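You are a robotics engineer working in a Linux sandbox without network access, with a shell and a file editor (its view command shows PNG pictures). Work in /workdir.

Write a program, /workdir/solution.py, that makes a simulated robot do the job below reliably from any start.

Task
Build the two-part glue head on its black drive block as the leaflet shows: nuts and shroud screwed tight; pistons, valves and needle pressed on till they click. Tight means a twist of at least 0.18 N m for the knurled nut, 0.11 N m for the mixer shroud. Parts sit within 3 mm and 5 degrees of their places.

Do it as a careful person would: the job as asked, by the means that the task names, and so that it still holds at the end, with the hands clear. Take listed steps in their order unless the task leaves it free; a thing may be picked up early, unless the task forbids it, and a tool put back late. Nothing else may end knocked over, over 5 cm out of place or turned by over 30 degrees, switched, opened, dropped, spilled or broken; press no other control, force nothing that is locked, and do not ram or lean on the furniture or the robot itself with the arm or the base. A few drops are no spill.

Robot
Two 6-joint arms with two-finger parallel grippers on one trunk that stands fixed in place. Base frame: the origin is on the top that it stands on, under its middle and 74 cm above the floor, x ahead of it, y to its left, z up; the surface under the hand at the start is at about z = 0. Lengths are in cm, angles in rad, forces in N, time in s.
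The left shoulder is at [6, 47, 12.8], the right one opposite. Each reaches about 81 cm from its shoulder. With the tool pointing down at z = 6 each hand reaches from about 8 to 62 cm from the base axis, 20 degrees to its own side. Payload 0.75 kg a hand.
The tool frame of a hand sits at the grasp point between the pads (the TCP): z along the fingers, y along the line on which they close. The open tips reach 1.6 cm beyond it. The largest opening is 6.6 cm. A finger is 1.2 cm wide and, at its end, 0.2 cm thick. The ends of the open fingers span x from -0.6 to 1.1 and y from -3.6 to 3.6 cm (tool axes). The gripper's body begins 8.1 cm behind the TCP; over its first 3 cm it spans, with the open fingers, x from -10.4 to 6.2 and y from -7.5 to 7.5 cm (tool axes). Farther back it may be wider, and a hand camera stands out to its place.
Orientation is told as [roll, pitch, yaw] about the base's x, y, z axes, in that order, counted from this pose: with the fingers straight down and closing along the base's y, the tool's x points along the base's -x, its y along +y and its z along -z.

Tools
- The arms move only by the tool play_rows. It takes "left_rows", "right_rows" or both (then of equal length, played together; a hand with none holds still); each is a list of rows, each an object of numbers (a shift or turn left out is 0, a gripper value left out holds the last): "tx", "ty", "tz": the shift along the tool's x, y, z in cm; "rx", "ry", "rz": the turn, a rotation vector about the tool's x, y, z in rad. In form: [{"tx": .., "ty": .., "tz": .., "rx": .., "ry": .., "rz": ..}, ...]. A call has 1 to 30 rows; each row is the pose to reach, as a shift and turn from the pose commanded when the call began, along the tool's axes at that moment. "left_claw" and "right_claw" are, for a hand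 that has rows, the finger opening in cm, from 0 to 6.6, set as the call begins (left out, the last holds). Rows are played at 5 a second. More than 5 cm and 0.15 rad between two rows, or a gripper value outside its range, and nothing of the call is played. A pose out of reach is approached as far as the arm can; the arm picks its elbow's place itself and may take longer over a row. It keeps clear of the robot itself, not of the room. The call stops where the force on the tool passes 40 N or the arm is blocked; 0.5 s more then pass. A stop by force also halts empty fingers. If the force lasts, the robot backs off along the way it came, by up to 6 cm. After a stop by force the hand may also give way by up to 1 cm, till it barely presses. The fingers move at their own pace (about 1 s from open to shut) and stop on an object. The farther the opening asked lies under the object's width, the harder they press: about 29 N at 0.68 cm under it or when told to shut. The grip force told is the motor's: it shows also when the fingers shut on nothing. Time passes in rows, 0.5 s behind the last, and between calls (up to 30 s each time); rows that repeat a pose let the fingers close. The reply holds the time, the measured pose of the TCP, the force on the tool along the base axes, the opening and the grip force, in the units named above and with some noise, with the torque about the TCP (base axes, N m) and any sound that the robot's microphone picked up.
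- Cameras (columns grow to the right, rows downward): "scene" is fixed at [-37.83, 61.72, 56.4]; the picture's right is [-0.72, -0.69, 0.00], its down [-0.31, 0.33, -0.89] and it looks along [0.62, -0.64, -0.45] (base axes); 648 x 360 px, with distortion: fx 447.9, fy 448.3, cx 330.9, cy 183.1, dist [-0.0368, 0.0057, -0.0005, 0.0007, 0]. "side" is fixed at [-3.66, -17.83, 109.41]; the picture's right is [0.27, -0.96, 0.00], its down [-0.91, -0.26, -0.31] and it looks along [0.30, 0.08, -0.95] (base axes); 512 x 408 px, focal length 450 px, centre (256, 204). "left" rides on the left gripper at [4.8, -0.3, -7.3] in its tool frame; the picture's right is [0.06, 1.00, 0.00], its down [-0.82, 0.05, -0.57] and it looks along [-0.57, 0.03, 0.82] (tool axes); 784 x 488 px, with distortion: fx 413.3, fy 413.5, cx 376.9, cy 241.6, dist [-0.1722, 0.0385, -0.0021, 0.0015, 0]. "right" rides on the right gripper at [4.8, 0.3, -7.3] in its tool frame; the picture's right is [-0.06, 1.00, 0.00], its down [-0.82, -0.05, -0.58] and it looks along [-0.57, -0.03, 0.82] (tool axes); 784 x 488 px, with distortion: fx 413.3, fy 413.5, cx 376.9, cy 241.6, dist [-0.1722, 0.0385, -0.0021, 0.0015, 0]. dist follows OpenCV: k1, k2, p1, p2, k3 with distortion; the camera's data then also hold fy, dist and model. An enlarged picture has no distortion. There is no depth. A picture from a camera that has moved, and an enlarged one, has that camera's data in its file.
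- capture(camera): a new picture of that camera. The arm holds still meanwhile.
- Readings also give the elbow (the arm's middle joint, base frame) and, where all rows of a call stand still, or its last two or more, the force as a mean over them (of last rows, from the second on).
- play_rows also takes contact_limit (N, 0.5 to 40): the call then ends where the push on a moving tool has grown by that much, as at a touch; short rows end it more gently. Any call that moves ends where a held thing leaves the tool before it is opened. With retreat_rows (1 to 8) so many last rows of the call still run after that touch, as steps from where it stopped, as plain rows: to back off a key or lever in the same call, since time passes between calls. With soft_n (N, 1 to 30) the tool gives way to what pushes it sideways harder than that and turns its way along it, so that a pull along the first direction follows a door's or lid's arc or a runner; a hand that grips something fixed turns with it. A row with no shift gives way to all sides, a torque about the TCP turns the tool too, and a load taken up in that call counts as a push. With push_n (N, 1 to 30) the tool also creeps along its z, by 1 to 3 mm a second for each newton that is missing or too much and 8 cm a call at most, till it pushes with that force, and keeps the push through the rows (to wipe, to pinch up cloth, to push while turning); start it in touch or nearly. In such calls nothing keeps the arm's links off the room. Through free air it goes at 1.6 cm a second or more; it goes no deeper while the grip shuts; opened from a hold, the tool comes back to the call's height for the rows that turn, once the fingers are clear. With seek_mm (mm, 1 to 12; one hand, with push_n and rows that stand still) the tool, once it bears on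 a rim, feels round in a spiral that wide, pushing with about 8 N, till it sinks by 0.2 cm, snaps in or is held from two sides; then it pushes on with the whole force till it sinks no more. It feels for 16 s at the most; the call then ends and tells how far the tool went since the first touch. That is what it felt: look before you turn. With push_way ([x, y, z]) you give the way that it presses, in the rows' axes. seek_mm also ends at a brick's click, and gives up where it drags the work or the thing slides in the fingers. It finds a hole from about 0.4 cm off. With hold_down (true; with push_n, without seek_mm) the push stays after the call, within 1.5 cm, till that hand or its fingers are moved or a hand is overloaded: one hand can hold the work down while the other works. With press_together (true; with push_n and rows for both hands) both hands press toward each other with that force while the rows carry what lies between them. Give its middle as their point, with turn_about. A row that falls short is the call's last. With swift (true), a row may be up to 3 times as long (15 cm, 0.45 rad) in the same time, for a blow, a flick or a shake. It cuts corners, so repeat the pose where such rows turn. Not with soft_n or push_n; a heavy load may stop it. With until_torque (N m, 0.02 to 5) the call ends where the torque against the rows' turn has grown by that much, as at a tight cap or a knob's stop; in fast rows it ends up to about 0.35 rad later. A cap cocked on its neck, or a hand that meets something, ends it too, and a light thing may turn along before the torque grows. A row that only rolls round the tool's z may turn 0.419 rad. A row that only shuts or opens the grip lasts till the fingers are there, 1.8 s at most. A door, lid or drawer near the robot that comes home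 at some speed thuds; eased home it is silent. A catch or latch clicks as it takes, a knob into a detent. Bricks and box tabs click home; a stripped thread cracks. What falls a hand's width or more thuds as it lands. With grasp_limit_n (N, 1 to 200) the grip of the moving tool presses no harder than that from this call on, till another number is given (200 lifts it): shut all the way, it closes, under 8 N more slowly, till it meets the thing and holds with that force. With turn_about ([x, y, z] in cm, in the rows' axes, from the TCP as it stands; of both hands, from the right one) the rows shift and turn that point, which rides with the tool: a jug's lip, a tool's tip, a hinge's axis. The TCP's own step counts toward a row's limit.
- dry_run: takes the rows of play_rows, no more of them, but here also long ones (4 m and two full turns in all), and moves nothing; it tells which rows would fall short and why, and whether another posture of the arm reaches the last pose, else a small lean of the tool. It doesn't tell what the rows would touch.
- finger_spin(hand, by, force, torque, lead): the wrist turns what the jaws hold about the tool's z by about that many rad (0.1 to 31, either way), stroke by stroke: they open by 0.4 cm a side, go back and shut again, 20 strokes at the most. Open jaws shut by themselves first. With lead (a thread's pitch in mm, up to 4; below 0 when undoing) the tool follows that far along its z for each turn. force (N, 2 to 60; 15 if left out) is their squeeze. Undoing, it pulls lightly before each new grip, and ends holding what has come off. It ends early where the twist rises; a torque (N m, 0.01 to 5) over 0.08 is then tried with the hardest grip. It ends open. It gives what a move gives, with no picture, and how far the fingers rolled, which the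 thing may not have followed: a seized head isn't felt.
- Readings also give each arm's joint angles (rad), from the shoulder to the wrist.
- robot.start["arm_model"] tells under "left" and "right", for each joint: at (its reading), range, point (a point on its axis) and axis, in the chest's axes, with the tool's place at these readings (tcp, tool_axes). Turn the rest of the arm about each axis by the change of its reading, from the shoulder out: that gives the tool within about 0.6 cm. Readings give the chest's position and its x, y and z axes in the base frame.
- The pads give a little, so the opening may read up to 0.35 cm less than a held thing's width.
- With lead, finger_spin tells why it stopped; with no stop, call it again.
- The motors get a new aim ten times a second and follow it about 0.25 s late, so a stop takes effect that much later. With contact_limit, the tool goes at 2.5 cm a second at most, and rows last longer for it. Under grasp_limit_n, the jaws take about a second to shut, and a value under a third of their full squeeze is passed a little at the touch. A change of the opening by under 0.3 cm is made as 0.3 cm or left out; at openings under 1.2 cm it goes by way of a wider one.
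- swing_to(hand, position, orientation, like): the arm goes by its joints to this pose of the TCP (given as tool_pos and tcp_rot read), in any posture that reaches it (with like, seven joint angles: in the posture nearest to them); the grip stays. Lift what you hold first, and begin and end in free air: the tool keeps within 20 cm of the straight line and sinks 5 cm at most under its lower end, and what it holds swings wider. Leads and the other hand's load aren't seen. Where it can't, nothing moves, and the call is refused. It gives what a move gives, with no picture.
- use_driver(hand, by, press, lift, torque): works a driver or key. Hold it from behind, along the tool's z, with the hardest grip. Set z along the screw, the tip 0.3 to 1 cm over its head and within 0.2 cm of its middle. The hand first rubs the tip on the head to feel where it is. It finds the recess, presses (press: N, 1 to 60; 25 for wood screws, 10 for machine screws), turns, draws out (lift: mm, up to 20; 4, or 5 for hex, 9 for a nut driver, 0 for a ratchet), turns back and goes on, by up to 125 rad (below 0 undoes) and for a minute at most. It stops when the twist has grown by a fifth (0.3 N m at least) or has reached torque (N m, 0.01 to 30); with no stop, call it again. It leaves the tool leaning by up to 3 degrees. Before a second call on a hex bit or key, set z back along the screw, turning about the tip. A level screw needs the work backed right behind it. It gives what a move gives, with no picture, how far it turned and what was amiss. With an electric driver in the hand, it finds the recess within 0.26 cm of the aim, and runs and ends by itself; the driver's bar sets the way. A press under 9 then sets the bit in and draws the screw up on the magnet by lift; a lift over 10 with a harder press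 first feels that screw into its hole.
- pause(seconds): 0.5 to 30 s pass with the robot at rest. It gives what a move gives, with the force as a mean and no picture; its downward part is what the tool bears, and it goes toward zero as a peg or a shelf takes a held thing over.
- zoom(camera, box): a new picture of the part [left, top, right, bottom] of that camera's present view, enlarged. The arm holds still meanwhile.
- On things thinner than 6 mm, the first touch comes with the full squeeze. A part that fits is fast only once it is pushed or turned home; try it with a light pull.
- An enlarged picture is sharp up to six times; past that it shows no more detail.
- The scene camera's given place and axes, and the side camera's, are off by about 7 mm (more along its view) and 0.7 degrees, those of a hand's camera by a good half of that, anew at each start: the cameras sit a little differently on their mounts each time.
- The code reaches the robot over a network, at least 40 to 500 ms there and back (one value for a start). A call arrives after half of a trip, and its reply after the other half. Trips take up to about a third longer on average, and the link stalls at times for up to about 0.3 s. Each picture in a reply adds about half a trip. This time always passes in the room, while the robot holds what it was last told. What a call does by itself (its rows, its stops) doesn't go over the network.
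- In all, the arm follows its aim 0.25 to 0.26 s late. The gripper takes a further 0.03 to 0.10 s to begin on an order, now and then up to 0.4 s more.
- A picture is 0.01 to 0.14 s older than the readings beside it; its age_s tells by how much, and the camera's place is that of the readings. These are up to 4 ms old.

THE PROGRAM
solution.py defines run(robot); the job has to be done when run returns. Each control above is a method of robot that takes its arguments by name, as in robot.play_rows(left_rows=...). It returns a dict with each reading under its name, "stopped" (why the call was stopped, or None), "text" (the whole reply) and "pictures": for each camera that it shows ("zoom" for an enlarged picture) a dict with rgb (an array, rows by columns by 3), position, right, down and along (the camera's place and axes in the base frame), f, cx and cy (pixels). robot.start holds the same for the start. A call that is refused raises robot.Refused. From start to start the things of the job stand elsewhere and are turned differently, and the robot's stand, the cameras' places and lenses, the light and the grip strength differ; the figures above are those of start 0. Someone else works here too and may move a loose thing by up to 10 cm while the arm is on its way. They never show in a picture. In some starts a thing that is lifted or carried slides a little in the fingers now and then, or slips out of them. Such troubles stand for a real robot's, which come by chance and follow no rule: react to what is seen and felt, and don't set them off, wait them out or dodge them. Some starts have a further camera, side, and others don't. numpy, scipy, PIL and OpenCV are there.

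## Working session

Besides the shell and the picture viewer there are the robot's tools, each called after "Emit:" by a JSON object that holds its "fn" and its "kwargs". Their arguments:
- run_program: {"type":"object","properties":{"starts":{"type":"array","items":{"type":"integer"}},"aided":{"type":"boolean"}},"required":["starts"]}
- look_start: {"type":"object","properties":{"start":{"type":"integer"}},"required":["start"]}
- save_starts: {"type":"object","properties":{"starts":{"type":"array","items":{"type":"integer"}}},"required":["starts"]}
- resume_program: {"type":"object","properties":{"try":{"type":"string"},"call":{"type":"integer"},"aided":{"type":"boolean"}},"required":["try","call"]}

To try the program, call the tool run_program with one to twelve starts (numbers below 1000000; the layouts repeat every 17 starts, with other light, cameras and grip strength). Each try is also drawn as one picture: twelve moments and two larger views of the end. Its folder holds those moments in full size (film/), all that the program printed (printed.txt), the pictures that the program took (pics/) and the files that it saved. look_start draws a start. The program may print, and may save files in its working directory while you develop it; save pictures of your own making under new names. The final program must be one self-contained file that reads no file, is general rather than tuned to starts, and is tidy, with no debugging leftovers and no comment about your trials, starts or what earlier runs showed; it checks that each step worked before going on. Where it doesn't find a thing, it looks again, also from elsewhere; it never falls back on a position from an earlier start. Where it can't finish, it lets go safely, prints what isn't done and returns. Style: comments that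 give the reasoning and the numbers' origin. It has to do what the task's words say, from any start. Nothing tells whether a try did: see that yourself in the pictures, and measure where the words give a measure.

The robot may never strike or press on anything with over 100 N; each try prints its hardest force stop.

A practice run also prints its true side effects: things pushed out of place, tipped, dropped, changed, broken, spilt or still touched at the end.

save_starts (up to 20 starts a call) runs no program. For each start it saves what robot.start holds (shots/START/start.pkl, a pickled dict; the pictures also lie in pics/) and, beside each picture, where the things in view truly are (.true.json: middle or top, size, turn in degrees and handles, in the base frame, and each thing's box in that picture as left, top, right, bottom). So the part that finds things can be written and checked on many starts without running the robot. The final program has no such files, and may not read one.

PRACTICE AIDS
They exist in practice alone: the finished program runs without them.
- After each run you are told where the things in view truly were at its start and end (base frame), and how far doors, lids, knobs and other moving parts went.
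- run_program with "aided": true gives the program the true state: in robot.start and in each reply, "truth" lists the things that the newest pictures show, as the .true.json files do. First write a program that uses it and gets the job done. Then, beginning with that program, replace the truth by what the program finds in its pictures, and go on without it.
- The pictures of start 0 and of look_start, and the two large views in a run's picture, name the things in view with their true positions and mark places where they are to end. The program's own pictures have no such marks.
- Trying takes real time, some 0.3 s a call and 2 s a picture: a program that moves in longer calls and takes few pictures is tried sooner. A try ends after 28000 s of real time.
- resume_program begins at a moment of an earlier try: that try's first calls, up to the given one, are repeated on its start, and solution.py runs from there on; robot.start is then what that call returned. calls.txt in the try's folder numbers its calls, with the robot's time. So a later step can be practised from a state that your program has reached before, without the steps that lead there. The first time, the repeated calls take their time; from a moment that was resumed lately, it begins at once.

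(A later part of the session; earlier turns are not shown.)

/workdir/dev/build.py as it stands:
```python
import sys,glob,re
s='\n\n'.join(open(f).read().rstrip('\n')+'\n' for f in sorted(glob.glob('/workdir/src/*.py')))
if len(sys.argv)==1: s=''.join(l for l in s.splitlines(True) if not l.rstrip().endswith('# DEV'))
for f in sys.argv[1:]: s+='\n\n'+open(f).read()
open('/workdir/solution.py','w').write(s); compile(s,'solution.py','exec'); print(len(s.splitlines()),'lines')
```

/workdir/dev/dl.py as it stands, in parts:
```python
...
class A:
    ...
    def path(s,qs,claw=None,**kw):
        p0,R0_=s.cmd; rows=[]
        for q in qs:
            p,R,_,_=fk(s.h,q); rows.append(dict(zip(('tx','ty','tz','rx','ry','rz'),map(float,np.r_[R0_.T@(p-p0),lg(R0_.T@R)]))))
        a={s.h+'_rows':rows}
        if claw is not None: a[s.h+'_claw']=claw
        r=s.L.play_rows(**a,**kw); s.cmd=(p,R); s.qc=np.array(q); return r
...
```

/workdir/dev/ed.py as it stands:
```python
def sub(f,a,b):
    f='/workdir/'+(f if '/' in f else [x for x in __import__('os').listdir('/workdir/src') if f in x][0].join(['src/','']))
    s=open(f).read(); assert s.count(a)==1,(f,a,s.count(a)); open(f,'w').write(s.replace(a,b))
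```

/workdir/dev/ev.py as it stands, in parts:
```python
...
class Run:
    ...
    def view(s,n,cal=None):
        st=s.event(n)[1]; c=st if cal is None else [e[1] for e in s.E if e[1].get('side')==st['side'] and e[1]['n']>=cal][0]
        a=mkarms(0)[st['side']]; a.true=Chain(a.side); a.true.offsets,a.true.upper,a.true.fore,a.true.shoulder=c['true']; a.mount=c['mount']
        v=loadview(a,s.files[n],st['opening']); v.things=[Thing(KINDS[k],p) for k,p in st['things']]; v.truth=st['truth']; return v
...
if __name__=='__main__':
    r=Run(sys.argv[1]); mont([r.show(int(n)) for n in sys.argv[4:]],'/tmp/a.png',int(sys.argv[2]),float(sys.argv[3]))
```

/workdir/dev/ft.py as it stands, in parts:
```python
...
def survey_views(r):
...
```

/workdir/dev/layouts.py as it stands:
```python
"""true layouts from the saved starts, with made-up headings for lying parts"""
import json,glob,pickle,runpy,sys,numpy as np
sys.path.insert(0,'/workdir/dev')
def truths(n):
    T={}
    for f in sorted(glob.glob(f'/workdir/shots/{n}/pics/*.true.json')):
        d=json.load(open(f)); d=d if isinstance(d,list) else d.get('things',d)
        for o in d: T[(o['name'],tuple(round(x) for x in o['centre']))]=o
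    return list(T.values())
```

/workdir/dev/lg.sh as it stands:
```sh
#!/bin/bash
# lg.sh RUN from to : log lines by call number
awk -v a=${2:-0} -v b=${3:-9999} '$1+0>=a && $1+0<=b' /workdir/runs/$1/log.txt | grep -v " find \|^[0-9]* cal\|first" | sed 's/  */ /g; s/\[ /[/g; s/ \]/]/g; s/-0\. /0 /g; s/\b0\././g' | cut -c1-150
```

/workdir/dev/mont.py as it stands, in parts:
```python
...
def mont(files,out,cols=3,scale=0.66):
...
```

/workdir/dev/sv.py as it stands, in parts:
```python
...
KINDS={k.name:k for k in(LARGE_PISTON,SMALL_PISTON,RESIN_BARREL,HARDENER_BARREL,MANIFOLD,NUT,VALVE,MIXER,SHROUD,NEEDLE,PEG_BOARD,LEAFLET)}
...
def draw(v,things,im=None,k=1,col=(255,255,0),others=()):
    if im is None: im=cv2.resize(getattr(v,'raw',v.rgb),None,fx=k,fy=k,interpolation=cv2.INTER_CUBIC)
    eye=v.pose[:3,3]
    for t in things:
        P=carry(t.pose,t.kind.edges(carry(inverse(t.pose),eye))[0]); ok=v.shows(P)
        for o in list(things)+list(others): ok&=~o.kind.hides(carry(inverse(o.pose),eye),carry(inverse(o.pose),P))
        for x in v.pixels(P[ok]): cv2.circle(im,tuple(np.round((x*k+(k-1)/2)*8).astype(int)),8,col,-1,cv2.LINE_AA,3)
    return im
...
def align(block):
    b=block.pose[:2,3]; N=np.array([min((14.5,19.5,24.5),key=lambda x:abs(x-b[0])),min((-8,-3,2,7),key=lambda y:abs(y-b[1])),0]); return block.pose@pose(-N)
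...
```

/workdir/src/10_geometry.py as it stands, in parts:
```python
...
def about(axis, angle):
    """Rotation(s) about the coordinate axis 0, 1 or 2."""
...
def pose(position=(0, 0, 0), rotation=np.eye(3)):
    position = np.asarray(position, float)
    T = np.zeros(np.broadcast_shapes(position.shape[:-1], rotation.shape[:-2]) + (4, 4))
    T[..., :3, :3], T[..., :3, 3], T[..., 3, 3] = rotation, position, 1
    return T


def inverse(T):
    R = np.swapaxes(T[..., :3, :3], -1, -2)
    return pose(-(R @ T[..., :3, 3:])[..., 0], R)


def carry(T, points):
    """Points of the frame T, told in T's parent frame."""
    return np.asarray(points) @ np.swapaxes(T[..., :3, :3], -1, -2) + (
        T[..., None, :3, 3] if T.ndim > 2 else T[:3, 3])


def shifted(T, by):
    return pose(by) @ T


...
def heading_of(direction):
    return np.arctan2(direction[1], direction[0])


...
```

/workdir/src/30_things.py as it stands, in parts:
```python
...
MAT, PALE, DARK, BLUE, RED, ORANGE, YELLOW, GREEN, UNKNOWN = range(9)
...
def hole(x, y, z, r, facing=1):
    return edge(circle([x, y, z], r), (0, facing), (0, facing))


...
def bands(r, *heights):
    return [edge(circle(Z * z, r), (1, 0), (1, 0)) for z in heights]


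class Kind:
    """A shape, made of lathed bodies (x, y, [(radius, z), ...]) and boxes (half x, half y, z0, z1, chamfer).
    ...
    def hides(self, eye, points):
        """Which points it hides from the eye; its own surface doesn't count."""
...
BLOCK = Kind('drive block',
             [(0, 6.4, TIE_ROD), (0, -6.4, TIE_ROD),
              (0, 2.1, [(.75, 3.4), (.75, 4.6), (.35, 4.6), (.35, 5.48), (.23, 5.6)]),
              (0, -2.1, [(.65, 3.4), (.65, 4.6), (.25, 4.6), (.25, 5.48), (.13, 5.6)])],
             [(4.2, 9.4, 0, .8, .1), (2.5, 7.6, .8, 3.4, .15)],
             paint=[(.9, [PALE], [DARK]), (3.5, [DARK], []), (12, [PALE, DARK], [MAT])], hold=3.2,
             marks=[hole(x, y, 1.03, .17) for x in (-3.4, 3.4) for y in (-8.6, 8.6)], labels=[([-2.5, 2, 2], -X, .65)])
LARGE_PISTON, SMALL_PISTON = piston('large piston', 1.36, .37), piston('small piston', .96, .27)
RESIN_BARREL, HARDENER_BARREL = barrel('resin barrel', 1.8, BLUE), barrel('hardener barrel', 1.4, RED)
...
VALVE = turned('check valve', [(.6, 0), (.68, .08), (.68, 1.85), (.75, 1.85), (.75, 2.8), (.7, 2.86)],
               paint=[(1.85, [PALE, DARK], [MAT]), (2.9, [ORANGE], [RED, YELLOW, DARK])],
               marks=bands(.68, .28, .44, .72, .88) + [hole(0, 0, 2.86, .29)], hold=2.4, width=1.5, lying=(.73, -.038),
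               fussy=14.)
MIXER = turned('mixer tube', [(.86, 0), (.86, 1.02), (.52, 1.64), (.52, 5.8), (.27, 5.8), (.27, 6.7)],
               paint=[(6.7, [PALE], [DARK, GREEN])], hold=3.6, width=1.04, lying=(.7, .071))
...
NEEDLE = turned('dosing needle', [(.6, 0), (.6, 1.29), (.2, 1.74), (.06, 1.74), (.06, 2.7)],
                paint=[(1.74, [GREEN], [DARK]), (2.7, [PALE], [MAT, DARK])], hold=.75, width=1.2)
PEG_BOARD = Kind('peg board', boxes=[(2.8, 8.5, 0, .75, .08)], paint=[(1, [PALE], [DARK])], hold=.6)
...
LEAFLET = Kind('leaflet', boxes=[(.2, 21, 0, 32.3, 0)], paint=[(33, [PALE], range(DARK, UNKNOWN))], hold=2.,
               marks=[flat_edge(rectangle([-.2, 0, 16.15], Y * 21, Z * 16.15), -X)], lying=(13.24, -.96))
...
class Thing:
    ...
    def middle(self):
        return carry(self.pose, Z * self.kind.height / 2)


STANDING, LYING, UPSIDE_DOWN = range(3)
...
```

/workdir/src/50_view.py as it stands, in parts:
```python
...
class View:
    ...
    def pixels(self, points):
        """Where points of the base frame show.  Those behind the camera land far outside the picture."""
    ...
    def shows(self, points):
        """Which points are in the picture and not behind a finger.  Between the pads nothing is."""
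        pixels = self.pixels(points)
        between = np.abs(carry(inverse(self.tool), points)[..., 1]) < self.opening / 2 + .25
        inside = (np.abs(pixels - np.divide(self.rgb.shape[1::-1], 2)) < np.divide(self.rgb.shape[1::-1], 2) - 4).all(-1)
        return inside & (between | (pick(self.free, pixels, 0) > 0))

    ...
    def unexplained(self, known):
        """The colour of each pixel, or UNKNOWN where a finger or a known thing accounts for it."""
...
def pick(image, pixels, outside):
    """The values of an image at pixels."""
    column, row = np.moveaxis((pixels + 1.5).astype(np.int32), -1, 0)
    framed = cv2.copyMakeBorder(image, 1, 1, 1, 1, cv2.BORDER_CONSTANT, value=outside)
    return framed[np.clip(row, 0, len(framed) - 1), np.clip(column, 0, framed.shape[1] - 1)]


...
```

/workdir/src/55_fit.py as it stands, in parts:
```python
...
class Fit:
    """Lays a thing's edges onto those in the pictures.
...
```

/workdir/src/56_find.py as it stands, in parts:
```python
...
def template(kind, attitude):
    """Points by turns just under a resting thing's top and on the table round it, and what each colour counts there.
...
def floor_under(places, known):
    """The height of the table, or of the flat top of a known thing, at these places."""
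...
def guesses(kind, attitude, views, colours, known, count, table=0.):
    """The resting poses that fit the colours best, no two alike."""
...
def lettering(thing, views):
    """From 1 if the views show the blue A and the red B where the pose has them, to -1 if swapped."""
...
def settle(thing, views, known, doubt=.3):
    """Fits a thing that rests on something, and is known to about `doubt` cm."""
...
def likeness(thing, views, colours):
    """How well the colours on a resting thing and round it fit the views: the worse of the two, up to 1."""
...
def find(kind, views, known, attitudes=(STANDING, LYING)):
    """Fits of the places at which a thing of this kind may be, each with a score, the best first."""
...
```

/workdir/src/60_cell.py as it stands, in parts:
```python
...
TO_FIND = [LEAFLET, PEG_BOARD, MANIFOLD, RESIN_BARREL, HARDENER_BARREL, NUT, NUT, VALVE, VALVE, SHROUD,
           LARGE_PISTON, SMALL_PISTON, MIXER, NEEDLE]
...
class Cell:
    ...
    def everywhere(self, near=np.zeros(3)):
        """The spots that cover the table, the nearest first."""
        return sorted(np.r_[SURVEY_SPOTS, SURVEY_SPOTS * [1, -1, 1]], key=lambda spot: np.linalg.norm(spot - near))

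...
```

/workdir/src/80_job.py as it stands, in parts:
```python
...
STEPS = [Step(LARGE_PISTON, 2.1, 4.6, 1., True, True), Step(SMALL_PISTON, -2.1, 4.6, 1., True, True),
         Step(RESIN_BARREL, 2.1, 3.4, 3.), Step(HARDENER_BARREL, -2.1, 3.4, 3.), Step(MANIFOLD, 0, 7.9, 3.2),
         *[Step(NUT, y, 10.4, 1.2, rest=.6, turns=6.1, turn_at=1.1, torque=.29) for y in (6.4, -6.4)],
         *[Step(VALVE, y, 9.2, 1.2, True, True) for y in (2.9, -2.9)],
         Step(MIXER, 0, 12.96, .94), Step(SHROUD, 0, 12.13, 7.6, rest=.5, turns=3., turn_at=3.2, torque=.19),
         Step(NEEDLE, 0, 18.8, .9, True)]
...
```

```bash
cd /workdir/dev && cat > t1.py <<'E'
from ft import *
ims=[]
for name in '027_start9 026_start2 027_start10 027_start7'.split():
    r=Run(name); V,things,T=survey_views(r); V=[v for v in V if v.pose[2,3]>28][:15]
    block=[t for t in things if t.kind is BLOCK][0]; A=align(block); k=MIXER
    known=[t for t in things if t.kind not in TO_FIND[TO_FIND.index(k):]]
    true=[carry(A,o['centre']) for o in T if o['name']==k.name]
    f=[f for f in find(k,V,known) if np.linalg.norm(Thing(k,f.pose).middle-true[0])>1.5][0]; t=Thing(k,f.pose)
    L=[t for t in things if t.kind is LEAFLET][0]
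    print(name,t.middle,f.colour,f.quality,carry(inverse(L.pose),t.middle))
    vs=sorted([v for v in V if v.shows(t.middle[None])[0]],key=lambda v:np.linalg.norm(v.pose[:3,3]-t.middle))[:2]
    for v in vs:
        c=v.pixels(t.middle[None])[0].astype(int)*2; im=cv2.copyMakeBorder(draw(v,[t],k=2,col=(255,0,0)),150,150,150,150,0); ims.append(im[c[1]:c[1]+300,c[0]:c[0]+300])
mont(ims,'/tmp/a.png',4,1.)
E
OMP_NUM_THREADS=1 python3 t1.py
```

```text
027_start9 [ 16.18 -29.31   0.7 ] 0.7031745910644531 0.5833018143893681 [-19.07 -25.38 -13.02]
026_start2 [39.83 -9.74  0.59] 0.6470588235294118 0.5614466159135433 [  2.36 -20.38   2.12]
027_start10 [47.68 -2.2   0.7 ] 0.8325000047683716 0.4043013839598489 [  2.11 -20.75   2.28]
027_start7 [ 45.68 -18.88   0.71] 0.5 0.5812956866112862 [  4.36 -20.09   4.17]
```

View /tmp/a.png

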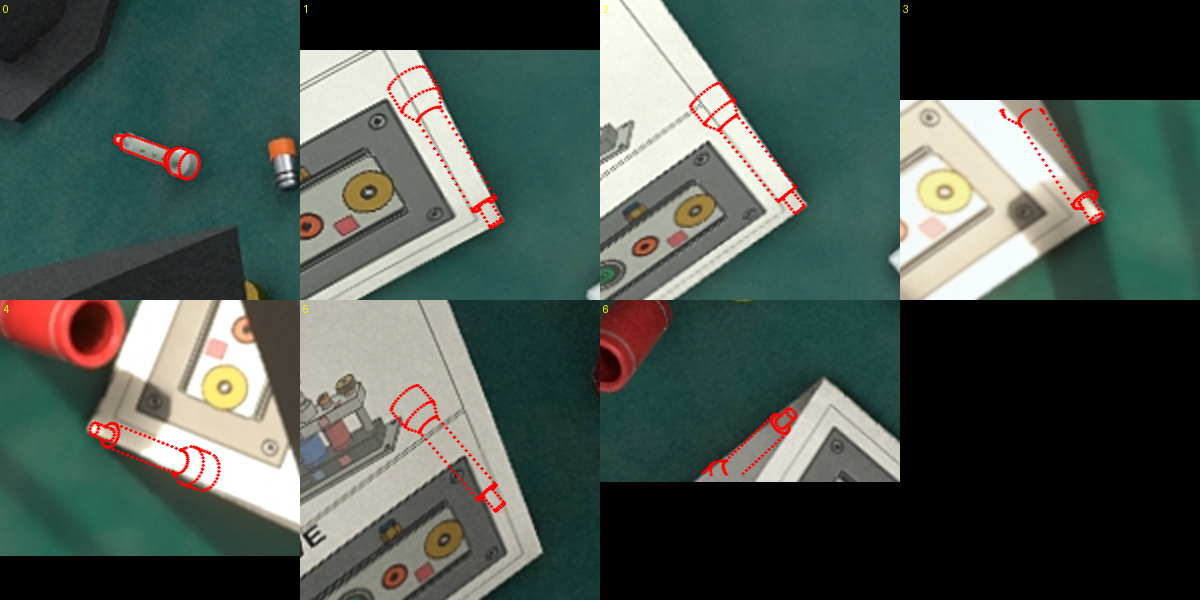

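```bash
cd /workdir/dev && cat > t1.py <<'E'
from ft import *
K=Kind('peg board',[(0,0,[(.95,.75),(.95,1.7)]),(0,5.6,[(.35,.75),(.35,1.7)]),(0,-5.6,[(.35,.75),(.35,1.7)])],[(2.8,8.5,0,.75,.08)])
ims=[]
for name in '027_start11 027_start3'.split():
    r=Run(name); V,things,T=survey_views(r)
    b=[t for t in things if t.kind is PEG_BOARD][0]; t=Thing(K,b.pose)
    ends=carry(b.pose,np.array([[0,7,1],[0,-7,1.],[0,0,1]]))
    vs=sorted([v for v in V if v.shows(ends).all()],key=lambda v:np.linalg.norm(v.pose[:3,3]-t.middle))[:2]
    for v in vs:
        for e in ends:
            c=(v.pixels(e[None]*1.)[0]*4).astype(int); im=cv2.copyMakeBorder(draw(v,[t],k=4,col=(255,0,0)),125,125,125,125,0); ims.append(im[c[1]:c[1]+250,c[0]:c[0]+250])
mont(ims,'/tmp/a.png',6,1.)
E
OMP_NUM_THREADS=1 python3 t1.py
```

```text
(no output)
```

View /tmp/a.png

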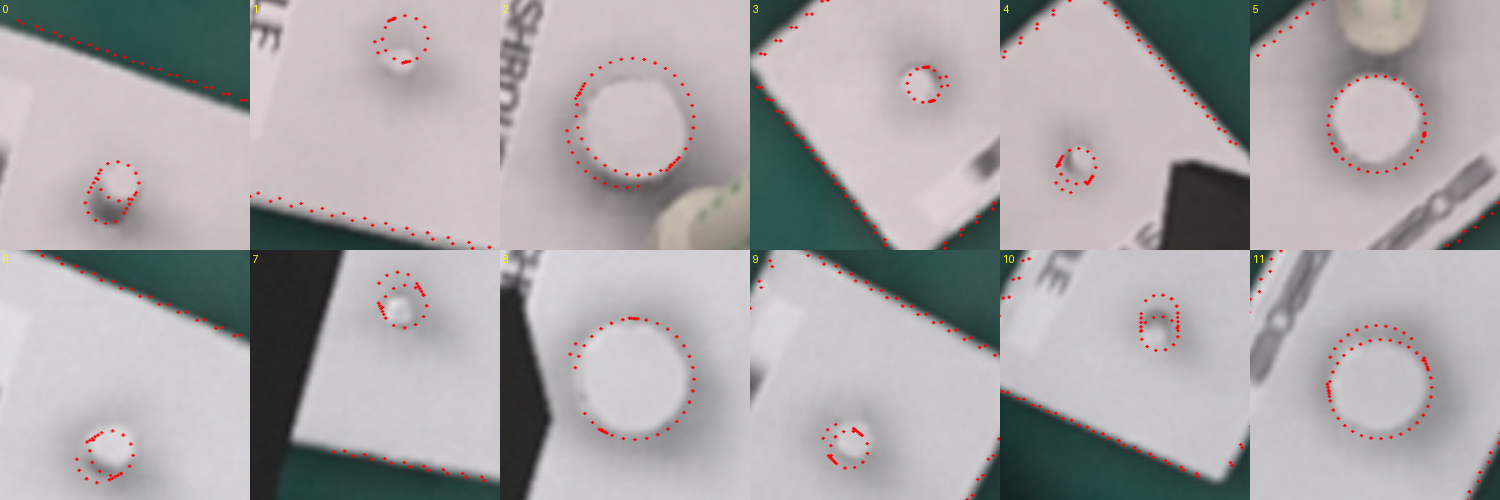

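```bash
cd /workdir/dev && cat > t1.py <<'E'
from ev import *
ims=[]
for name in '027_start1 027_start3'.split():
  r=Run(name)
  for e in r.E:
    if e[0]=='before' and ('barrel' in e[2]['kind'] or 'piston' in e[2]['kind']):
        v=r.view(e[1]['n']); t=Thing(KINDS[e[2]['kind']],e[2]['pose']); k=2 if 'barrel' in e[2]['kind'] else 3
        c=(v.pixels(t.middle[None])[0]*k).astype(int); im=cv2.copyMakeBorder(cv2.resize(v.raw,None,fx=k,fy=k,interpolation=cv2.INTER_CUBIC),170,170,170,170,0); ims.append(im[c[1]:c[1]+340,c[0]:c[0]+340])
mont(ims[:8],'/tmp/a.png',4,1.)
E
OMP_NUM_THREADS=1 python3 t1.py
```

```text
(no output)
```

View /tmp/a.png

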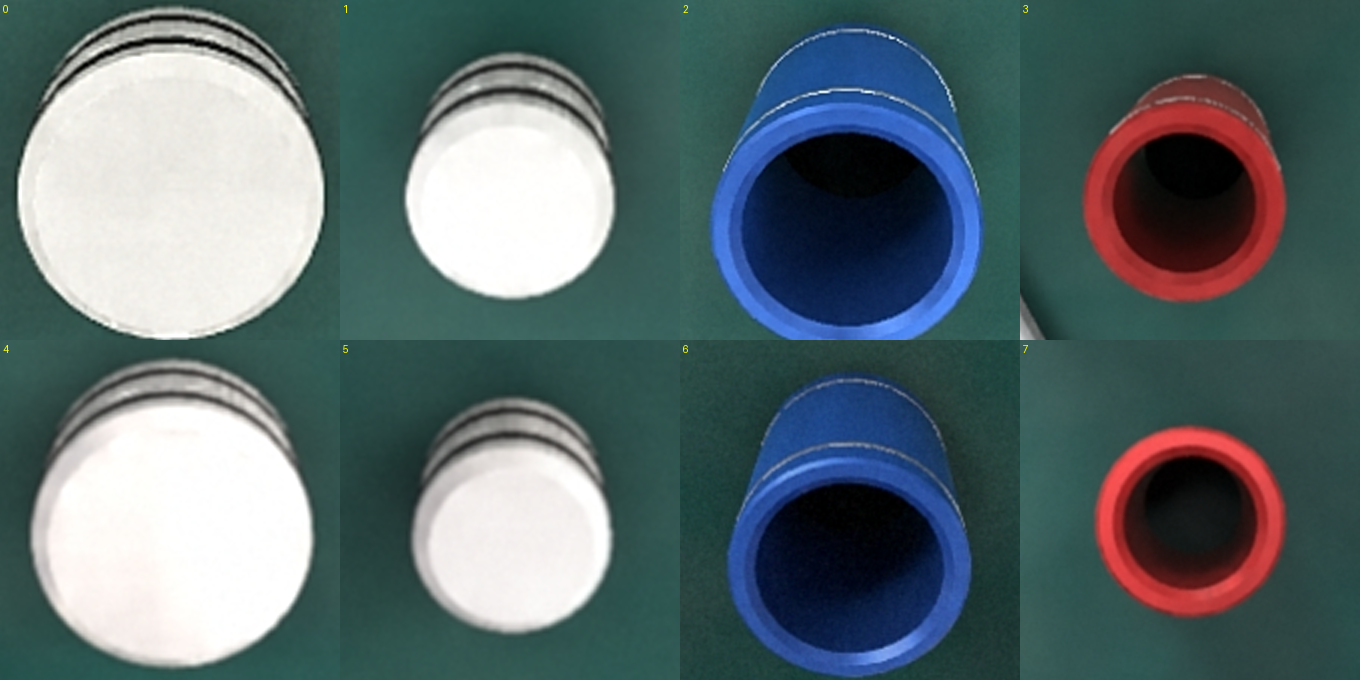

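```bash
cd /workdir/dev && cat > t1.py <<'E'
from ev import *
ims=[]
r=Run('027_start9')
for e in r.E:
    if e[0] in('before','in hand') and 'small piston' in e[2]['kind'] and e[1]['n']<300:
        v=r.view(e[1]['n']); t=Thing(KINDS[e[2]['kind']],e[2]['pose']); k=2
        c=(v.pixels(t.middle[None])[0]*k).astype(int); im=cv2.copyMakeBorder(cv2.resize(v.raw,None,fx=k,fy=k,interpolation=cv2.INTER_CUBIC),125,125,125,125,0); im=im[c[1]:c[1]+250,c[0]:c[0]+250].copy()
        cv2.putText(im,'%d %s %.1f'%(e[1]['n'],e[0][:3],t.pose[2,2]),(20,240),0,.6,(255,0,255),2); ims.append(im)
mont(ims[:12],'/tmp/a.png',6,1.)
E
OMP_NUM_THREADS=1 python3 t1.py
```

```text
(no output)
```

View /tmp/a.png

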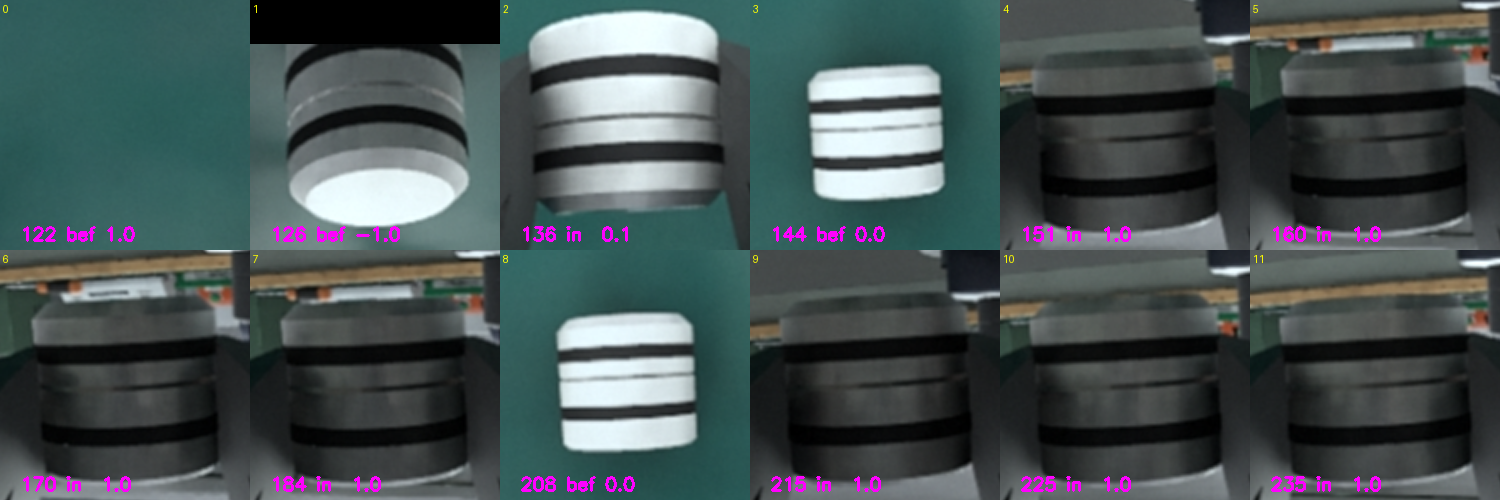

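```bash
cd /workdir && for d in runs/026* runs/027*; do awk -v d=${d:5} '/PLAN/{k=$3" "$4} /TROUBLE/{s=$0; sub(/^[0-9]+ TROUBLE /,"",s); gsub(/Trouble|[()\047]/,"",s); key=k": "s; if(!(key in c)) o[n++]=key; c[key]++} END{printf "%s: ",d; for(i=0;i<n;i++) printf "%s x%d; ",o[i],c[o[i]]; print ""}' $d/log.txt; done; cat dev/ed.py; cat dev/plantest.py
```

```text
026_start12: 
026_start2: 
026_start5: check valve: it is not seen in the fingers x1; check valve: it did not go home x1; 
027_start0: check valve: it did not go home x1; dosing needle: it did not go in x1; 
027_start1: check valve: Lostit slipped out of the fingers x1; check valve: it has slid too far in the fingers x1; check valve: Lostit is not where it was x1; mixer tube: it did not go in x1; 
027_start10: knurled nut: the hand was stopped on its way x1; knurled nut: the hand met something x7; 
027_start11: mixer tube: no hand can take it x8; 
027_start3: check valve: it has slid too far in the fingers x1; check valve: Lostit slipped out of the fingers x1; 
027_start4: check valve: Lostit is not where it was x1; 
027_start6: knurled nut: Lostit is not where it was x1; check valve: it has slid too far in the fingers x2; mixer shroud: Lostthe fingers did not shut on it x1; 
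027_start7: small piston: it did not go in x1; check valve: Lostit is not where it was x1; 
027_start8: check valve: it has slid too far in the fingers x1; mixer tube: it is not seen in the fingers x16; mixer tube: Lostit is not on its seat x1; 
027_start9: large piston: it did not go in x2; small piston: Lostit is not where it was x1; small piston: it did not go in x28; small piston: it does not go in x7; 
def sub(f,a,b):
    f='/workdir/'+(f if '/' in f else [x for x in __import__('os').listdir('/workdir/src') if f in x][0].join(['src/','']))
    s=open(f).read(); assert s.count(a)==1,(f,a,s.count(a)); open(f,'w').write(s.replace(a,b))
"""plans the whole job offline from the survey of a run: plantest.py RUN..."""
from ev import *
def desc(c):
    G=c.grasp; lean=np.degrees(np.arccos(-G.pose[2,2]))*np.sign(G.pose[2,0]+1e-9)
    return '%s%d%s(%.1f,%.1f)%s'%(c.arm.side[0].upper(),round(lean),'*' if G.makeshift else '',*c.c,'' if c.to_seat else '>' if c.goal[2,2]>.7 else '~') if np.isfinite(c.cost) else 'FAIL'
from layouts import truths
def world(n,rng=None):
    b=pickle.load(open('/workdir/dev/blocks.pkl','rb'))[n]; B=np.array([min((14.5,19.5,24.5),key=lambda x:abs(x-b[0])),np.clip(b[1],-8,7),0])
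    T=true_things(truths(n))
    for t in T:
        t.margin=1. if t.kind is LEAFLET else .25
        if t.kind is SHROUD: t.pose=pose(t.middle,about(2,np.random.default_rng(n).random()*6.28))@pose(-t.middle)@t.pose
    return pose(B),[Thing(BLOCK,pose(B)),Thing(POST,pose())]+[Thing(STAND,pose([6,y,0])) for y in(47,-47)]+STORES+T
if __name__=='__main__':
  only=sys.argv[1]
  for n in map(int,sys.argv[2:]):
    arms=list(mkarms(n).values()); B,things=world(n); out=[]; t0=time.time(); P={}
    for s in STEPS: P[s]=max((t for t in things if t.kind is s.kind and t not in P.values()),key=lambda t:t.middle[1])
    fixed=[t for t in things if t not in P.values()]
    for i,s in enumerate(STEPS):
        p=P[s]; built=[Thing(o.kind,B@o.seat) for o in STEPS[:i]]
        then,bare=(Station(arms,Room(t),proper_grasps(s.kind),s.kind,p.pose).costs.min() for t in(fixed+built,fixed))
        if i and then>min(bare+3,8):
            now=[t for t in things if t is not p]; c=Carry(arms,Room(now),s.kind,p.pose,B@s.seat,s.entry+1.3,Room(now+built)); out.append('EARLY '+s.kind.name.split()[-1][:4]+':'+desc(c))
            if np.isfinite(c.cost): p.pose=c.goal
    for s in STEPS:
        p=P[s]; txt=s.kind.name.split()[-1][:4]+':'; room=Room([t for t in things if t is not p])
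        if only!='all' and not any(o in s.kind.name for o in only.split(',')): p.pose=B@s.seat; continue
        for k in range(5):
            c=Carry(arms,room,s.kind,p.pose,B@s.seat,s.entry+1.3); txt+=desc(c); p.pose=c.goal
            if c.to_seat or not np.isfinite(c.cost): break
        p.pose=B@s.seat; out.append(txt)
    print(n,'%.0fs'%(time.time()-t0),' '.join(out),flush=True)
```

```bash
cd /workdir && cat runs/026*/log.txt runs/027*/log.txt | awk '/PLAN/{k=$3" "$4} / seated /{a[k]=a[k]" "$4} END{for(i in a) print i, a[i]}' | sed 's/0\././g'; bash dev/lg.sh 027_start8 600 640 | head -24;  bash dev/lg.sh 027_start1 345 385 | head -24; bash dev/lg.sh 027_start3 380 412 | head -20
```

```text
knurled nut  .60 .67 .64 .76 .59 .60 .64 .59 .71 .58 .61 .57 .57 .55
mixer tube  .45 .43 .47 .40 .38 .43 .43 .53 .41 .49 .40 .26 .27
check valve  .65 .65 .64 .65 .61
manifold [36.76  .52
manifold [28.78  .48
small piston  .72
mixer shroud  .52 .51 .47 .42 .52 .51
hardener barrel  .67 .64 .57 .65 .62 .68 .71 .61
manifold [27.3  .40
manifold [27.24  .44
manifold [26.63  .58
manifold [32.78  .42
manifold [35.51  .44
manifold [25.94  .50
resin barrel  .66 .68 .63 .68 .65 .58 .64 .65
manifold [32.25  .51
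manifold [24.25  .48
manifold [28.94  .38
345 gripped 1.37 [.14 -.01 -.07] B 1
349 in hand q .65 a 85 [.21 .01 -.02] [.2 -2.4 .2] err [-.1 -.29 .02] tilt 85/84 
354 PLAN check valve [23.5 30. .73] left lean 35 cost 8.5 (2.1 .3) ('stand', array([23.5, 30.]))
357 before q .78 a 74 [.32 -.08 -.05] [. .5 -.8] err [.08 -.01 -.02] tilt 88/88 
364 gripped 1.37 [-.05 -.14 -.1] B -2
367 in hand q .74 a 45 [.13 .02 -.04] [.3 1. .2] err [.08 -.02 -.01] tilt 1/1 
373 PLAN check valve [23.5 30. 1.4] left lean 0 cost 1.1 (.3 .8) seat
375 before q .66 a 61 [-.02 .08 .05] [. . .] err [.03 -.07 -.05] tilt 0/0 
384 gripped 1.37 [.06 -.09 -.11] B -3
380 gripped 1.37 [-.01 .03 -.09] B -1
383 in hand q .57 a 42 [-.1 .01 .36] [-1. 4.7 -.9] err [-.2 -.04 -.31] tilt 5/1 
390 PLAN check valve [20.5 -24. 1.4] right lean 0 cost 1.1 (.3 .8) seat
392 before q .60 a 57 [.29 .06 .04] [0 . .] err [.02 .09 -.06] tilt 0/0 
397 gripped 1.38 [-.03 -.02 -.06] B 1
400 in hand q .64 a 69 [-.03 .01 -.05] [-.5 -.2 -.] err [-.04 -.02 -.05] tilt 1/1 
400 anchor q .41 a 125 [.06 -.01 .03] [.1 -.2 .1] err [-.03 -.01 -.11] tilt 0/0 
402 entry [. .03 1.32] [-.4 .] B 1 1.38 
403 down [-.04 .03 .93] [.1 .] B -5 1.38 
404 shove [-.04 .02 .53] [-.1 .1] B 7 1.38 
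405 press 9 [-.05 .02 .49] [-.1 .1] B 11 1.38 
406 ! heard: snap
406 press 12 [-.04 .01 .03] [-.3 .2] B 13 1.38 CLICK
409 DONE check valve 684.7
409 PLAN check valve [42.67 -22.15 .62] right lean -68 cost 17.8 (7.1 3.8) ('stand', array([20.5, -24.]))
411 before q .60 a 54 [. .03 .22] [. .3 -1.7] err [-.07 .06 .14] tilt 88/88 
```

```bash
cd /workdir && for r in 027_start1 027_start3; do n=$(grep "slipped" runs/$r/log.txt | cut -d' ' -f1); bash dev/lg.sh $r $((n-14)) $((n+22)) | head -12; echo; done; grep -h "heard" runs/027*/log.txt | sed 's/^[0-9]* *! //' | sort | uniq -c | sort -rn | cut -c1-100 | head; n=$(grep "not on its seat" runs/027_start8/log.txt | cut -d' ' -f1); bash dev/lg.sh 027_start8 $((n-14)) $((n+3))
```

```text
399 ! heard: snap
399 press 15 [-.04 .04 .05] [.4 .1] B 11 1.37 CLICK
402 DONE check valve 731.9
402 PLAN check valve [37.95 -27.98 .68] right lean 35 cost 9.6 (2.9 .5) ('stand', array([37. , 1.5]))
405 before q .70 a 64 [.01 .15 -.01] [0 -2.1 -5.] err [-.07 .07 -.03] tilt 88/88 
410 gripped 1.37 [.06 .02 .06] B 1
412 ! stopped in row 4 (right hand): the held thing left the tool; the commanded pose is now the measured one
413 TROUBLE Lost('it slipped out of the fingers')
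417 PLAN check valve [35.2 -28.66 .66] right lean -68 cost 13.4 (2.2 3.8) ('stand', array([20.5, -22.5]))
419 before q .60 a 57 [0 .09 .18] [. 1.2 -5.] err [-.05 .08 .04] tilt 89/88 
425 gripped 1.37 [.13 .05 .04] B -1
428 in hand q .69 a 70 [-.16 -.03 .23] [-.5 2.1 1.2] err [.04 .1 -.14] tilt 2/2 

429 TROUBLE Trouble('it has slid too far in the fingers')
429 PLAN check valve [42.93 -22.21 .71] right lean 90 cost 18.3 (1.3 1.1) ('lay', array([22.1, -22.5]))
431 before q .36 a 60 [.2 .58 .04] [. -2.1 2.5] err [-.19 .01 -.05] tilt 90/88 
436 gripped 1.37 [-.02 .06 .05] B 1
438 ! stopped in row 10 (right hand): the held thing left the tool; the commanded pose is now the measured one
439 TROUBLE Lost('it slipped out of the fingers')
443 PLAN check valve [40.12 -11.35 .7] left lean 35 cost 9.3 (2.3 .4) ('stand', array([35.5, 1.5]))
446 before q .71 a 64 [.06 .14 .06] [. .6 -7.] err [. .1 -.04] tilt 87/88 
451 gripped 1.38 [-.09 0 -.06] B -1
454 in hand q .66 a 39 [-.01 .02 .2] [-.2 2.8 -.1] err [-.05 -.04 -.13] tilt 3/1 
461 PLAN check valve [35.5 1.5 1.4] right lean 0 cost 1.5 (.7 .8) seat

     35 heard: snap
      1 heard: snap stopped in row 4 (right hand): the force on the tool passed its limit at 40 N (t
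587 entry [.3 .73 1.53] [.8 -.3] B -2 .9 
588 down [-.03 0 .45] [.1 -.1] B -9 .9 
589 press 7 [-.07 -.13 .02] [-.6 .2] B 4 .9 
593 seated q .26 a 43 [.04 0 -.05] [. -.8 .] err [. 0 -.14] tilt 1/0 
595 seated q .27 a 73 [0 0 -.06] [-.2 . -.] err [0 .01 -.15] tilt 0/0 
595 TROUBLE Lost('it is not on its seat')
```

```bash
cd /workdir/dev && cat > t1.py <<'E'
from ev import *
import collections
def coloured(thing,views,known):
    rest,points,counts=template(thing.kind,STANDING)
    P=carry(thing.pose@inverse(rest),points[::2]); own=counts[::2]==1; good=tot=0
    for v in views:
        ok=v.shows(P)
        for o in known:
            I=inverse(o.pose); ok&=~o.kind.hides(carry(I,v.pose[:3,3]),carry(I,P))
        seen=pick(v.unexplained([]),v.pixels(P),UNKNOWN); ok&=seen!=UNKNOWN
        good+=own[np.arange(len(P)),seen][ok].sum(); tot+=ok.sum()
    return good/(tot+1)
R=collections.defaultdict(list)
for d in sorted(glob.glob('/workdir/runs/027*')):
    r=Run(os.path.basename(d))
    for e in r.E:
        if e[0]!='seated': continue
        v=r.view(e[1]['n']); B=[t for t in v.things if t.kind is BLOCK][0].pose; k=KINDS[e[2]['kind']]
        i=min(range(12),key=lambda i:np.linalg.norm((B@STEPS[i].seat)[:3,3]-e[2]['pose'][:3,3])+9*(STEPS[i].kind is not k))
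        others=[Thing(KINDS[a],p) for a,p in e[2]['others']]
        R[k.name,1].append((e[2]['quality'],coloured(Thing(k,e[2]['pose']),[v],others)))
        for j in (i+1,i+2):
            if j<12 and (j==i+1 or STEPS[j].kind in(VALVE,MIXER)):
                s=STEPS[j]; t=Thing(s.kind,B@shifted(s.seat,Z*s.rest)); o=others+[Thing(k,e[2]['pose'])]
                f=Fit(t,[v],pose(t.pose[:3,3]),[.08,.08,.3,.03,.03,1e-3],o,starts=32)
                if f.amount>10: R[s.kind.name,0].append((f.quality,coloured(Thing(s.kind,f.pose),[v],o)))
for k in sorted(R):
    a=np.array(R[k]); print(k,len(a),'q',np.percentile(a[:,0],[0,50,100]),'c',np.percentile(a[:,1],[0,50,100]))
E
OMP_NUM_THREADS=1 python3 t1.py
```

```text
('check valve', 0) 15 q [0.16 0.24 0.38] c [0.   0.   0.21]
('check valve', 1) 2 q [0.61 0.63 0.65] c [0.61 0.62 0.64]
('dosing needle', 0) 6 q [0.16 0.19 0.31] c [0. 0. 0.]
('hardener barrel', 0) 8 q [0.09 0.13 0.16] c [0. 0. 0.]
('hardener barrel', 1) 8 q [0.57 0.64 0.71] c [0.67 0.79 0.88]
('knurled nut', 0) 2 q [0.08 0.1  0.13] c [0. 0. 0.]
('knurled nut', 1) 14 q [0.55 0.6  0.76] c [0.94 0.97 0.97]
('manifold', 0) 8 q [0.13 0.17 0.25] c [0.05 0.13 0.33]
('manifold', 1) 8 q [0.38 0.47 0.58] c [0.85 0.91 0.97]
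('mixer shroud', 0) 10 q [0.12 0.2  0.24] c [0.   0.04 0.14]
('mixer shroud', 1) 6 q [0.42 0.51 0.52] c [0.9  0.93 0.96]
('mixer tube', 0) 2 q [0.13 0.13 0.13] c [0.55 0.61 0.68]
('mixer tube', 1) 10 q [0.26 0.4  0.53] c [0.94 0.97 0.97]
('resin barrel', 0) 1 q [0.15 0.15 0.15] c [0. 0. 0.]
('resin barrel', 1) 8 q [0.58 0.65 0.68] c [0.42 0.62 0.7 ]
('small piston', 1) 1 q [0.72 0.72 0.72] c [0.97 0.97 0.97]
```

```bash
cd /workdir/dev && cat > t1.py <<'E'
from ed import sub
# things
sub('30_things',"""    fussy: how much it minds being pressed home by a leaning hand.
    \"\"\"

    def __init__(self, name, lathes=(), boxes=(), paint=(), marks=(), labels=(), hold=0., width=0., lying=None, fussy=0.):
        self.name, self.boxes, self.paint, self.hold, self.width, self.fussy = name, boxes, paint, hold, width, fussy
""","""    fussy: how much it minds being pressed home by a leaning hand.
    flips: whether it can come to stand upside down, and is then the wrong way up.
    \"\"\"

    def __init__(self, name, lathes=(), boxes=(), paint=(), marks=(), labels=(), hold=0., width=0., lying=None,
                 fussy=0., flips=False):
        self.name, self.boxes, self.paint, self.hold, self.width = name, boxes, paint, hold, width
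        self.fussy, self.flips = fussy, flips
""")
sub('30_things',"marks=bands(r, .39, .59, 1.19, 1.4) + [hole(0, 0, 0, bore, -1)])","marks=bands(r, .39, .59, 1.19, 1.4) + [hole(0, 0, 0, bore, -1)], flips=True)")
sub('30_things',"hold=1.5, width=2.5, lying=(1.05, -.5))","hold=1.5, width=2.5, lying=(1.05, -.5),\n             flips=True)")
sub('30_things',"               fussy=14.)","               fussy=14., flips=True)")
sub('30_things',"hold=3.9, width=2.12, lying=(1.3, .087))","hold=3.9, width=2.12, lying=(1.3, .087),\n                flips=True)")
sub('30_things',"(.52, 5.8), (.27, 5.8), (.27, 6.7)]","(.52, 5.78), (.44, 5.92), (.27, 5.92), (.27, 6.7)]")
sub('30_things',"paint=[(1, [PALE], [DARK])], hold=.6)\n","paint=[(2, [PALE], [DARK])], hold=.6)\n# Its pegs hardly show, but are in the way.\nPEG_BOARD.prisms += [([0, y, 1.2], [r, r, .5], r) for y, r in ((0, .95), (5.6, .35), (-5.6, .35))]\n")
sub('30_things',"[(10.5, 0), (10.5, 1.5), (6, 1.5), (6, 13)])","[(10.5, 0), (10.5, 1.5), (6, 1.5), (6, 6), (8.2, 6), (8.2, 18)])")
sub('30_things',"# The robot keeps 1 cm off its own post by itself; the column leans backwards.","# The robot refuses to come within 1 cm of its own post, or nearer than this to its shoulders.")
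# find
sub('56_find',"""    \"\"\"The height of the table, or of the flat top of a known thing, at these places.\"\"\"
    heights = np.zeros(len(places))
    for thing in known:
        if thing.pose[2, 2] > .99:
""","""    \"\"\"The height of the table, or of the flat top of a known thing, at these places; NaN inside the leaflet.\"\"\"
    heights = np.zeros(len(places))
    for thing in known:
        if thing.kind is LEAFLET:   # it is folded like a tent, with a floor
            x, y, _ = carry(inverse(pose(thing.pose[:3, 3], about(2, heading_of(thing.pose[:3, 2])))), places).T
            heights[(x > 0) & (np.abs(y) < 22)] = np.nan
        elif thing.pose[2, 2] > .99:
""")
sub('56_find',"""def guesses(kind, attitude, views, colours, known, count, table=0.):
    \"\"\"The resting poses that fit the colours best, no two alike.\"\"\"""","""def guesses(kind, attitude, views, colours, known, count, raised=False, table=0.):
    \"\"\"The resting poses that fit the colours best, no two alike: on the table, or raised on a known thing.\"\"\"""")
sub('56_find',"""    cells[:, 2] = table + floor_under(cells, known)
""","""    cells[:, 2] = floor_under(cells, known)
    cells = cells[cells[:, 2] > 0 if raised else cells[:, 2] == 0] + Z * table
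""")
sub('56_find',"""def likeness(thing, views, colours):
    \"\"\"How well the colours on a resting thing and round it fit the views: the worse of the two, up to 1.\"\"\"""","""def likeness(thing, views, colours, raised):
    \"\"\"How well the colours on a resting thing and round it fit the views: the worse of the two, up to 1.

    Round a thing that is raised on another there is no mat to be seen.
    \"\"\"""")
sub('56_find',"    return (total / (known + [6, 2])).min()\n","""    return ((total + [0, 1.6 * raised]) / (known + [6, 2])).min()


def own_colour(thing, views, others):
    \"\"\"The share of an upright thing's top that shows its own colour, as far as nothing hides it.\"\"\"
    rest, points, counts = template(thing.kind, STANDING)
    points, votes = carry(thing.pose @ inverse(rest), points[::2]), [0]
    for view in views:
        seen = pick(view.unexplained([]), view.pixels(points), UNKNOWN)
        for other in others:
            seen[other.kind.hides(*(carry(inverse(other.pose), at) for at in (view.pose[:3, 3], points)))] = UNKNOWN
        votes += list((counts[::2][np.arange(len(points)), seen] == 1)[seen != UNKNOWN])
    return np.mean(votes)
""")
sub('56_find',"""    for attitude in attitudes:
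        for where in guesses(kind, attitude, views, colours, known, 4):
            fit = settle(Thing(kind, where), views, known, .15 + .04 * kind.radius)
            found = Thing(kind, fit.pose)
            fit.colour = likeness(found, views, colours)
            fit.score = .5 * fit.colour + fit.quality + .5 * lettering(found, views)
            fits.append(fit)
""","""    for attitude, raised in itertools.product(attitudes, (False, True)):
        for where in guesses(kind, attitude, views, colours, known, 2 if raised else 4, raised):
            fit = settle(Thing(kind, where), views, known, .15 + .04 * kind.radius)
            found = Thing(kind, fit.pose)
            fit.colour = likeness(found, views, colours, raised)
            fit.score = .5 * (fit.colour + lettering(found, views)) + fit.quality - .08 * (attitude == UPSIDE_DOWN)
            fits.append(fit)
""")
sub('00_head',"import functools\n","import functools\nimport itertools\n")
sub('60_cell',"guesses(BLOCK, STANDING, [view], colours, [], 4, table)","guesses(BLOCK, STANDING, [view], colours, [], 4, table=table)")
sub('60_cell',"[STANDING, LYING, UPSIDE_DOWN],\n                            self.known(part))","\n                            [STANDING, LYING] + [UPSIDE_DOWN] * part.kind.flips, self.known(part))")
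sub('60_cell',"self.everywhere(near), \n","self.everywhere(near),\n")
E
python3 t1.py && cd .. && python3 dev/build.py exp/dev.py && cd dev && sed -i 's/    for t in things:\n        if t.kind is LEAFLET//' ft.py && time OMP_NUM_THREADS=1 python3 ft.py '027* 026*'
```

```text
1968 lines
026_start12 15 mani 1.51/0.78 barr 1.11/0.61 barr 1.12/0.53 nut 1.18/0.52 valv 1.01/0.12 shro 0.98/0.19 lar 1.16/0.45 sma 1.16/0.89 tube 1.14/0.94 need 1.11/0.46
/026_start2 15 mani 1.54/0.80 barr 1.13/0.53 barr 1.14/0.40 nut 1.20/0.56 valv 0.98/0.28 shro 0.88/0.45 lar 1.15/0.48 sma 1.16/0.86 tube 1.20/0.74 need 1.14/0.37
/026_start5 15 mani 1.36/0.76 barr 1.07/0.53 barr 1.16/0.59 nut 1.00/0.56 valv 0.86/0.14 shro 0.96/0.46 lar 0.94/0.49 sma 1.07/0.79 tube 0.97/0.41 need 1.01/0.31
/027_start0 15 mani 1.50/0.73 barr 1.02/0.52 barr 1.08/0.45 nut 1.13/0.52 valv 0.92/0.11 shro 0.82/0.55 lar 1.04/0.58 sma 1.07/0.74 tube 0.95/0.27 need 0.00/0.29!
/027_start1 15 mani 1.50/0.82 barr 1.13/0.57 barr 1.14/0.42 nut 1.17/0.54 valv 0.96/0.40 shro 0.98/0.15 lar 1.14/0.56 sma 1.17/0.86 tube 1.11/-0.05 need 1.12/0.57
027_start10 15 mani 1.51/0.72 barr 1.07/0.46 barr 1.01/0.44 nut 0.00/0.45! valv 0.99/0.39 shro 0.83/0.56 lar 1.12/0.43 sma 1.05/0.81 tube 1.04/0.22 need 1.08/0.38
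027_start11 15 mani 1.49/0.79 barr 1.06/0.60 barr 1.16/0.74 nut 1.12/0.50 valv 0.00/0.06! shro 0.91/0.05 lar 1.06/0.40 sma 1.10/0.50 tube 0.86/0.24 need 0.70/0.26!
/027_start3 15 mani 1.54/0.70 barr 1.06/-0.15 barr 1.16/0.47 nut 1.16/0.40 valv 0.00/0.29! shro 0.95/0.33 lar 1.11/0.54 sma 1.17/0.70 tube 1.02/0.64 need 1.07/0.37
/027_start4 15 mani 1.43/0.66 barr 1.03/0.30 barr 1.10/0.42 nut 1.11/0.50 valv 0.78/0.29 shro 0.86/0.35 lar 1.04/0.53 sma 1.14/0.81 tube 1.08/0.48 need 1.00/0.40
/027_start6 15 mani 1.45/0.67 barr 0.00/0.52! barr 1.16/0.69 nut 1.19/0.37 valv 0.98/0.12 shro 0.93/0.47 lar 1.08/0.41 sma 1.07/0.87 tube 1.08/0.78 need 1.05/0.51
/027_start7 15 mani 1.53/0.41 barr 1.04/0.51 barr 1.12/0.58 nut 1.14/0.45 valv 0.90/0.40 shro 0.97/0.38 lar 1.08/0.59 sma 1.02/0.82 tube 1.07/0.48 need 1.04/0.44
/027_start8 15 mani 1.40/0.80 barr 1.00/0.24 barr 1.02/0.87 nut 1.13/0.56 valv 0.91/0.08 shro 0.87/0.43 lar 1.09/0.44 sma 1.10/0.86 tube 1.14/0.76 need 1.00/0.36
/027_start9 15 mani 1.58/0.82 barr 1.06/-0.17 barr 1.12/0.41 nut 1.18/0.41 valv 0.00/0.42! shro 0.89/0.48 lar 1.11/0.46 sma 1.14/0.84 tube 1.22/0.90 need 1.09/0.14
real	3m51.741s
user	3m50.761s
sys	0m0.970s
```

```bash
cd /workdir/dev && cat > t1.py <<'E'
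from ft import *
ims=[]
for name,k in [('026_start12',MIXER),('026_start12',SMALL_PISTON),('027_start9',MIXER),('027_start8',HARDENER_BARREL),('027_start6',MIXER),('027_start6',SMALL_PISTON),('027_start11',NEEDLE),('027_start0',NEEDLE)]:
    r=Run(name); V,things,T=survey_views(r); V=[v for v in V if v.pose[2,3]>28][:15]
    block=[t for t in things if t.kind is BLOCK][0]; A=align(block)
    known=[t for t in things if t.kind not in TO_FIND[TO_FIND.index(k):]]
    true=[carry(A,o['centre']) for o in T if o['name']==k.name]
    F=find(k,V,known)
    f=F[0] if k is NEEDLE else [f for f in F if min(np.linalg.norm(Thing(k,f.pose).middle-c) for c in true)>1.5][0]; t=Thing(k,f.pose)
    if k is NEEDLE: t=Thing(k,shifted(t.pose,true[0]-t.middle))
    print(name,k.name,Thing(k,f.pose).middle,'c %.2f q %.2f'%(f.colour,f.quality),true)
    vs=sorted([v for v in V if v.shows(t.middle[None])[0]],key=lambda v:np.linalg.norm(v.pose[:3,3]-t.middle))[:2]
    for v in (vs*2)[:2]:
        c=v.pixels(t.middle[None])[0].astype(int)*2; im=cv2.copyMakeBorder(draw(v,[t][:k is not NEEDLE],k=2,col=(255,0,0)),100,100,100,100,0); ims.append(im[c[1]:c[1]+200,c[0]:c[0]+200])
mont(ims,'/tmp/a.png',8,1.)
E
OMP_NUM_THREADS=1 python3 t1.py
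```

```text
026_start12 mixer tube [ 47.16 -43.5    0.7 ] c 0.61 q 0.64 [array([35.2,  5.6,  3.4])]
026_start12 small piston [35.12  5.62  0.79] c 0.93 q 0.42 [array([10.13, -8.7 ,  0.9 ])]
027_start9 mixer tube [ 16.19 -29.3    0.7 ] c 0.69 q 0.56 [array([ 16.41, -26.84,   3.4 ])]
027_start8 hardener barrel [ 41.68 -34.25   1.41] c 0.78 q 0.48 [array([ 41.44, -33.11,   2.5 ])]
027_start6 mixer tube [ 47.71 -52.46   0.76] c 0.50 q 0.53 [array([32.53,  1.35,  3.4 ])]
027_start6 small piston [32.53  1.37  0.81] c 0.90 q 0.42 [array([ 9.13, -2.03,  0.9 ])]
027_start11 dosing needle [ 14.82 -25.73   0.56] c 0.72 q 0.34 [array([ 14.42, -25.75,   0.6 ])]
027_start0 dosing needle [ 33.09 -22.33   1.35] c 0.79 q 0.43 [array([ 33.01, -23.34,   1.4 ])]
```

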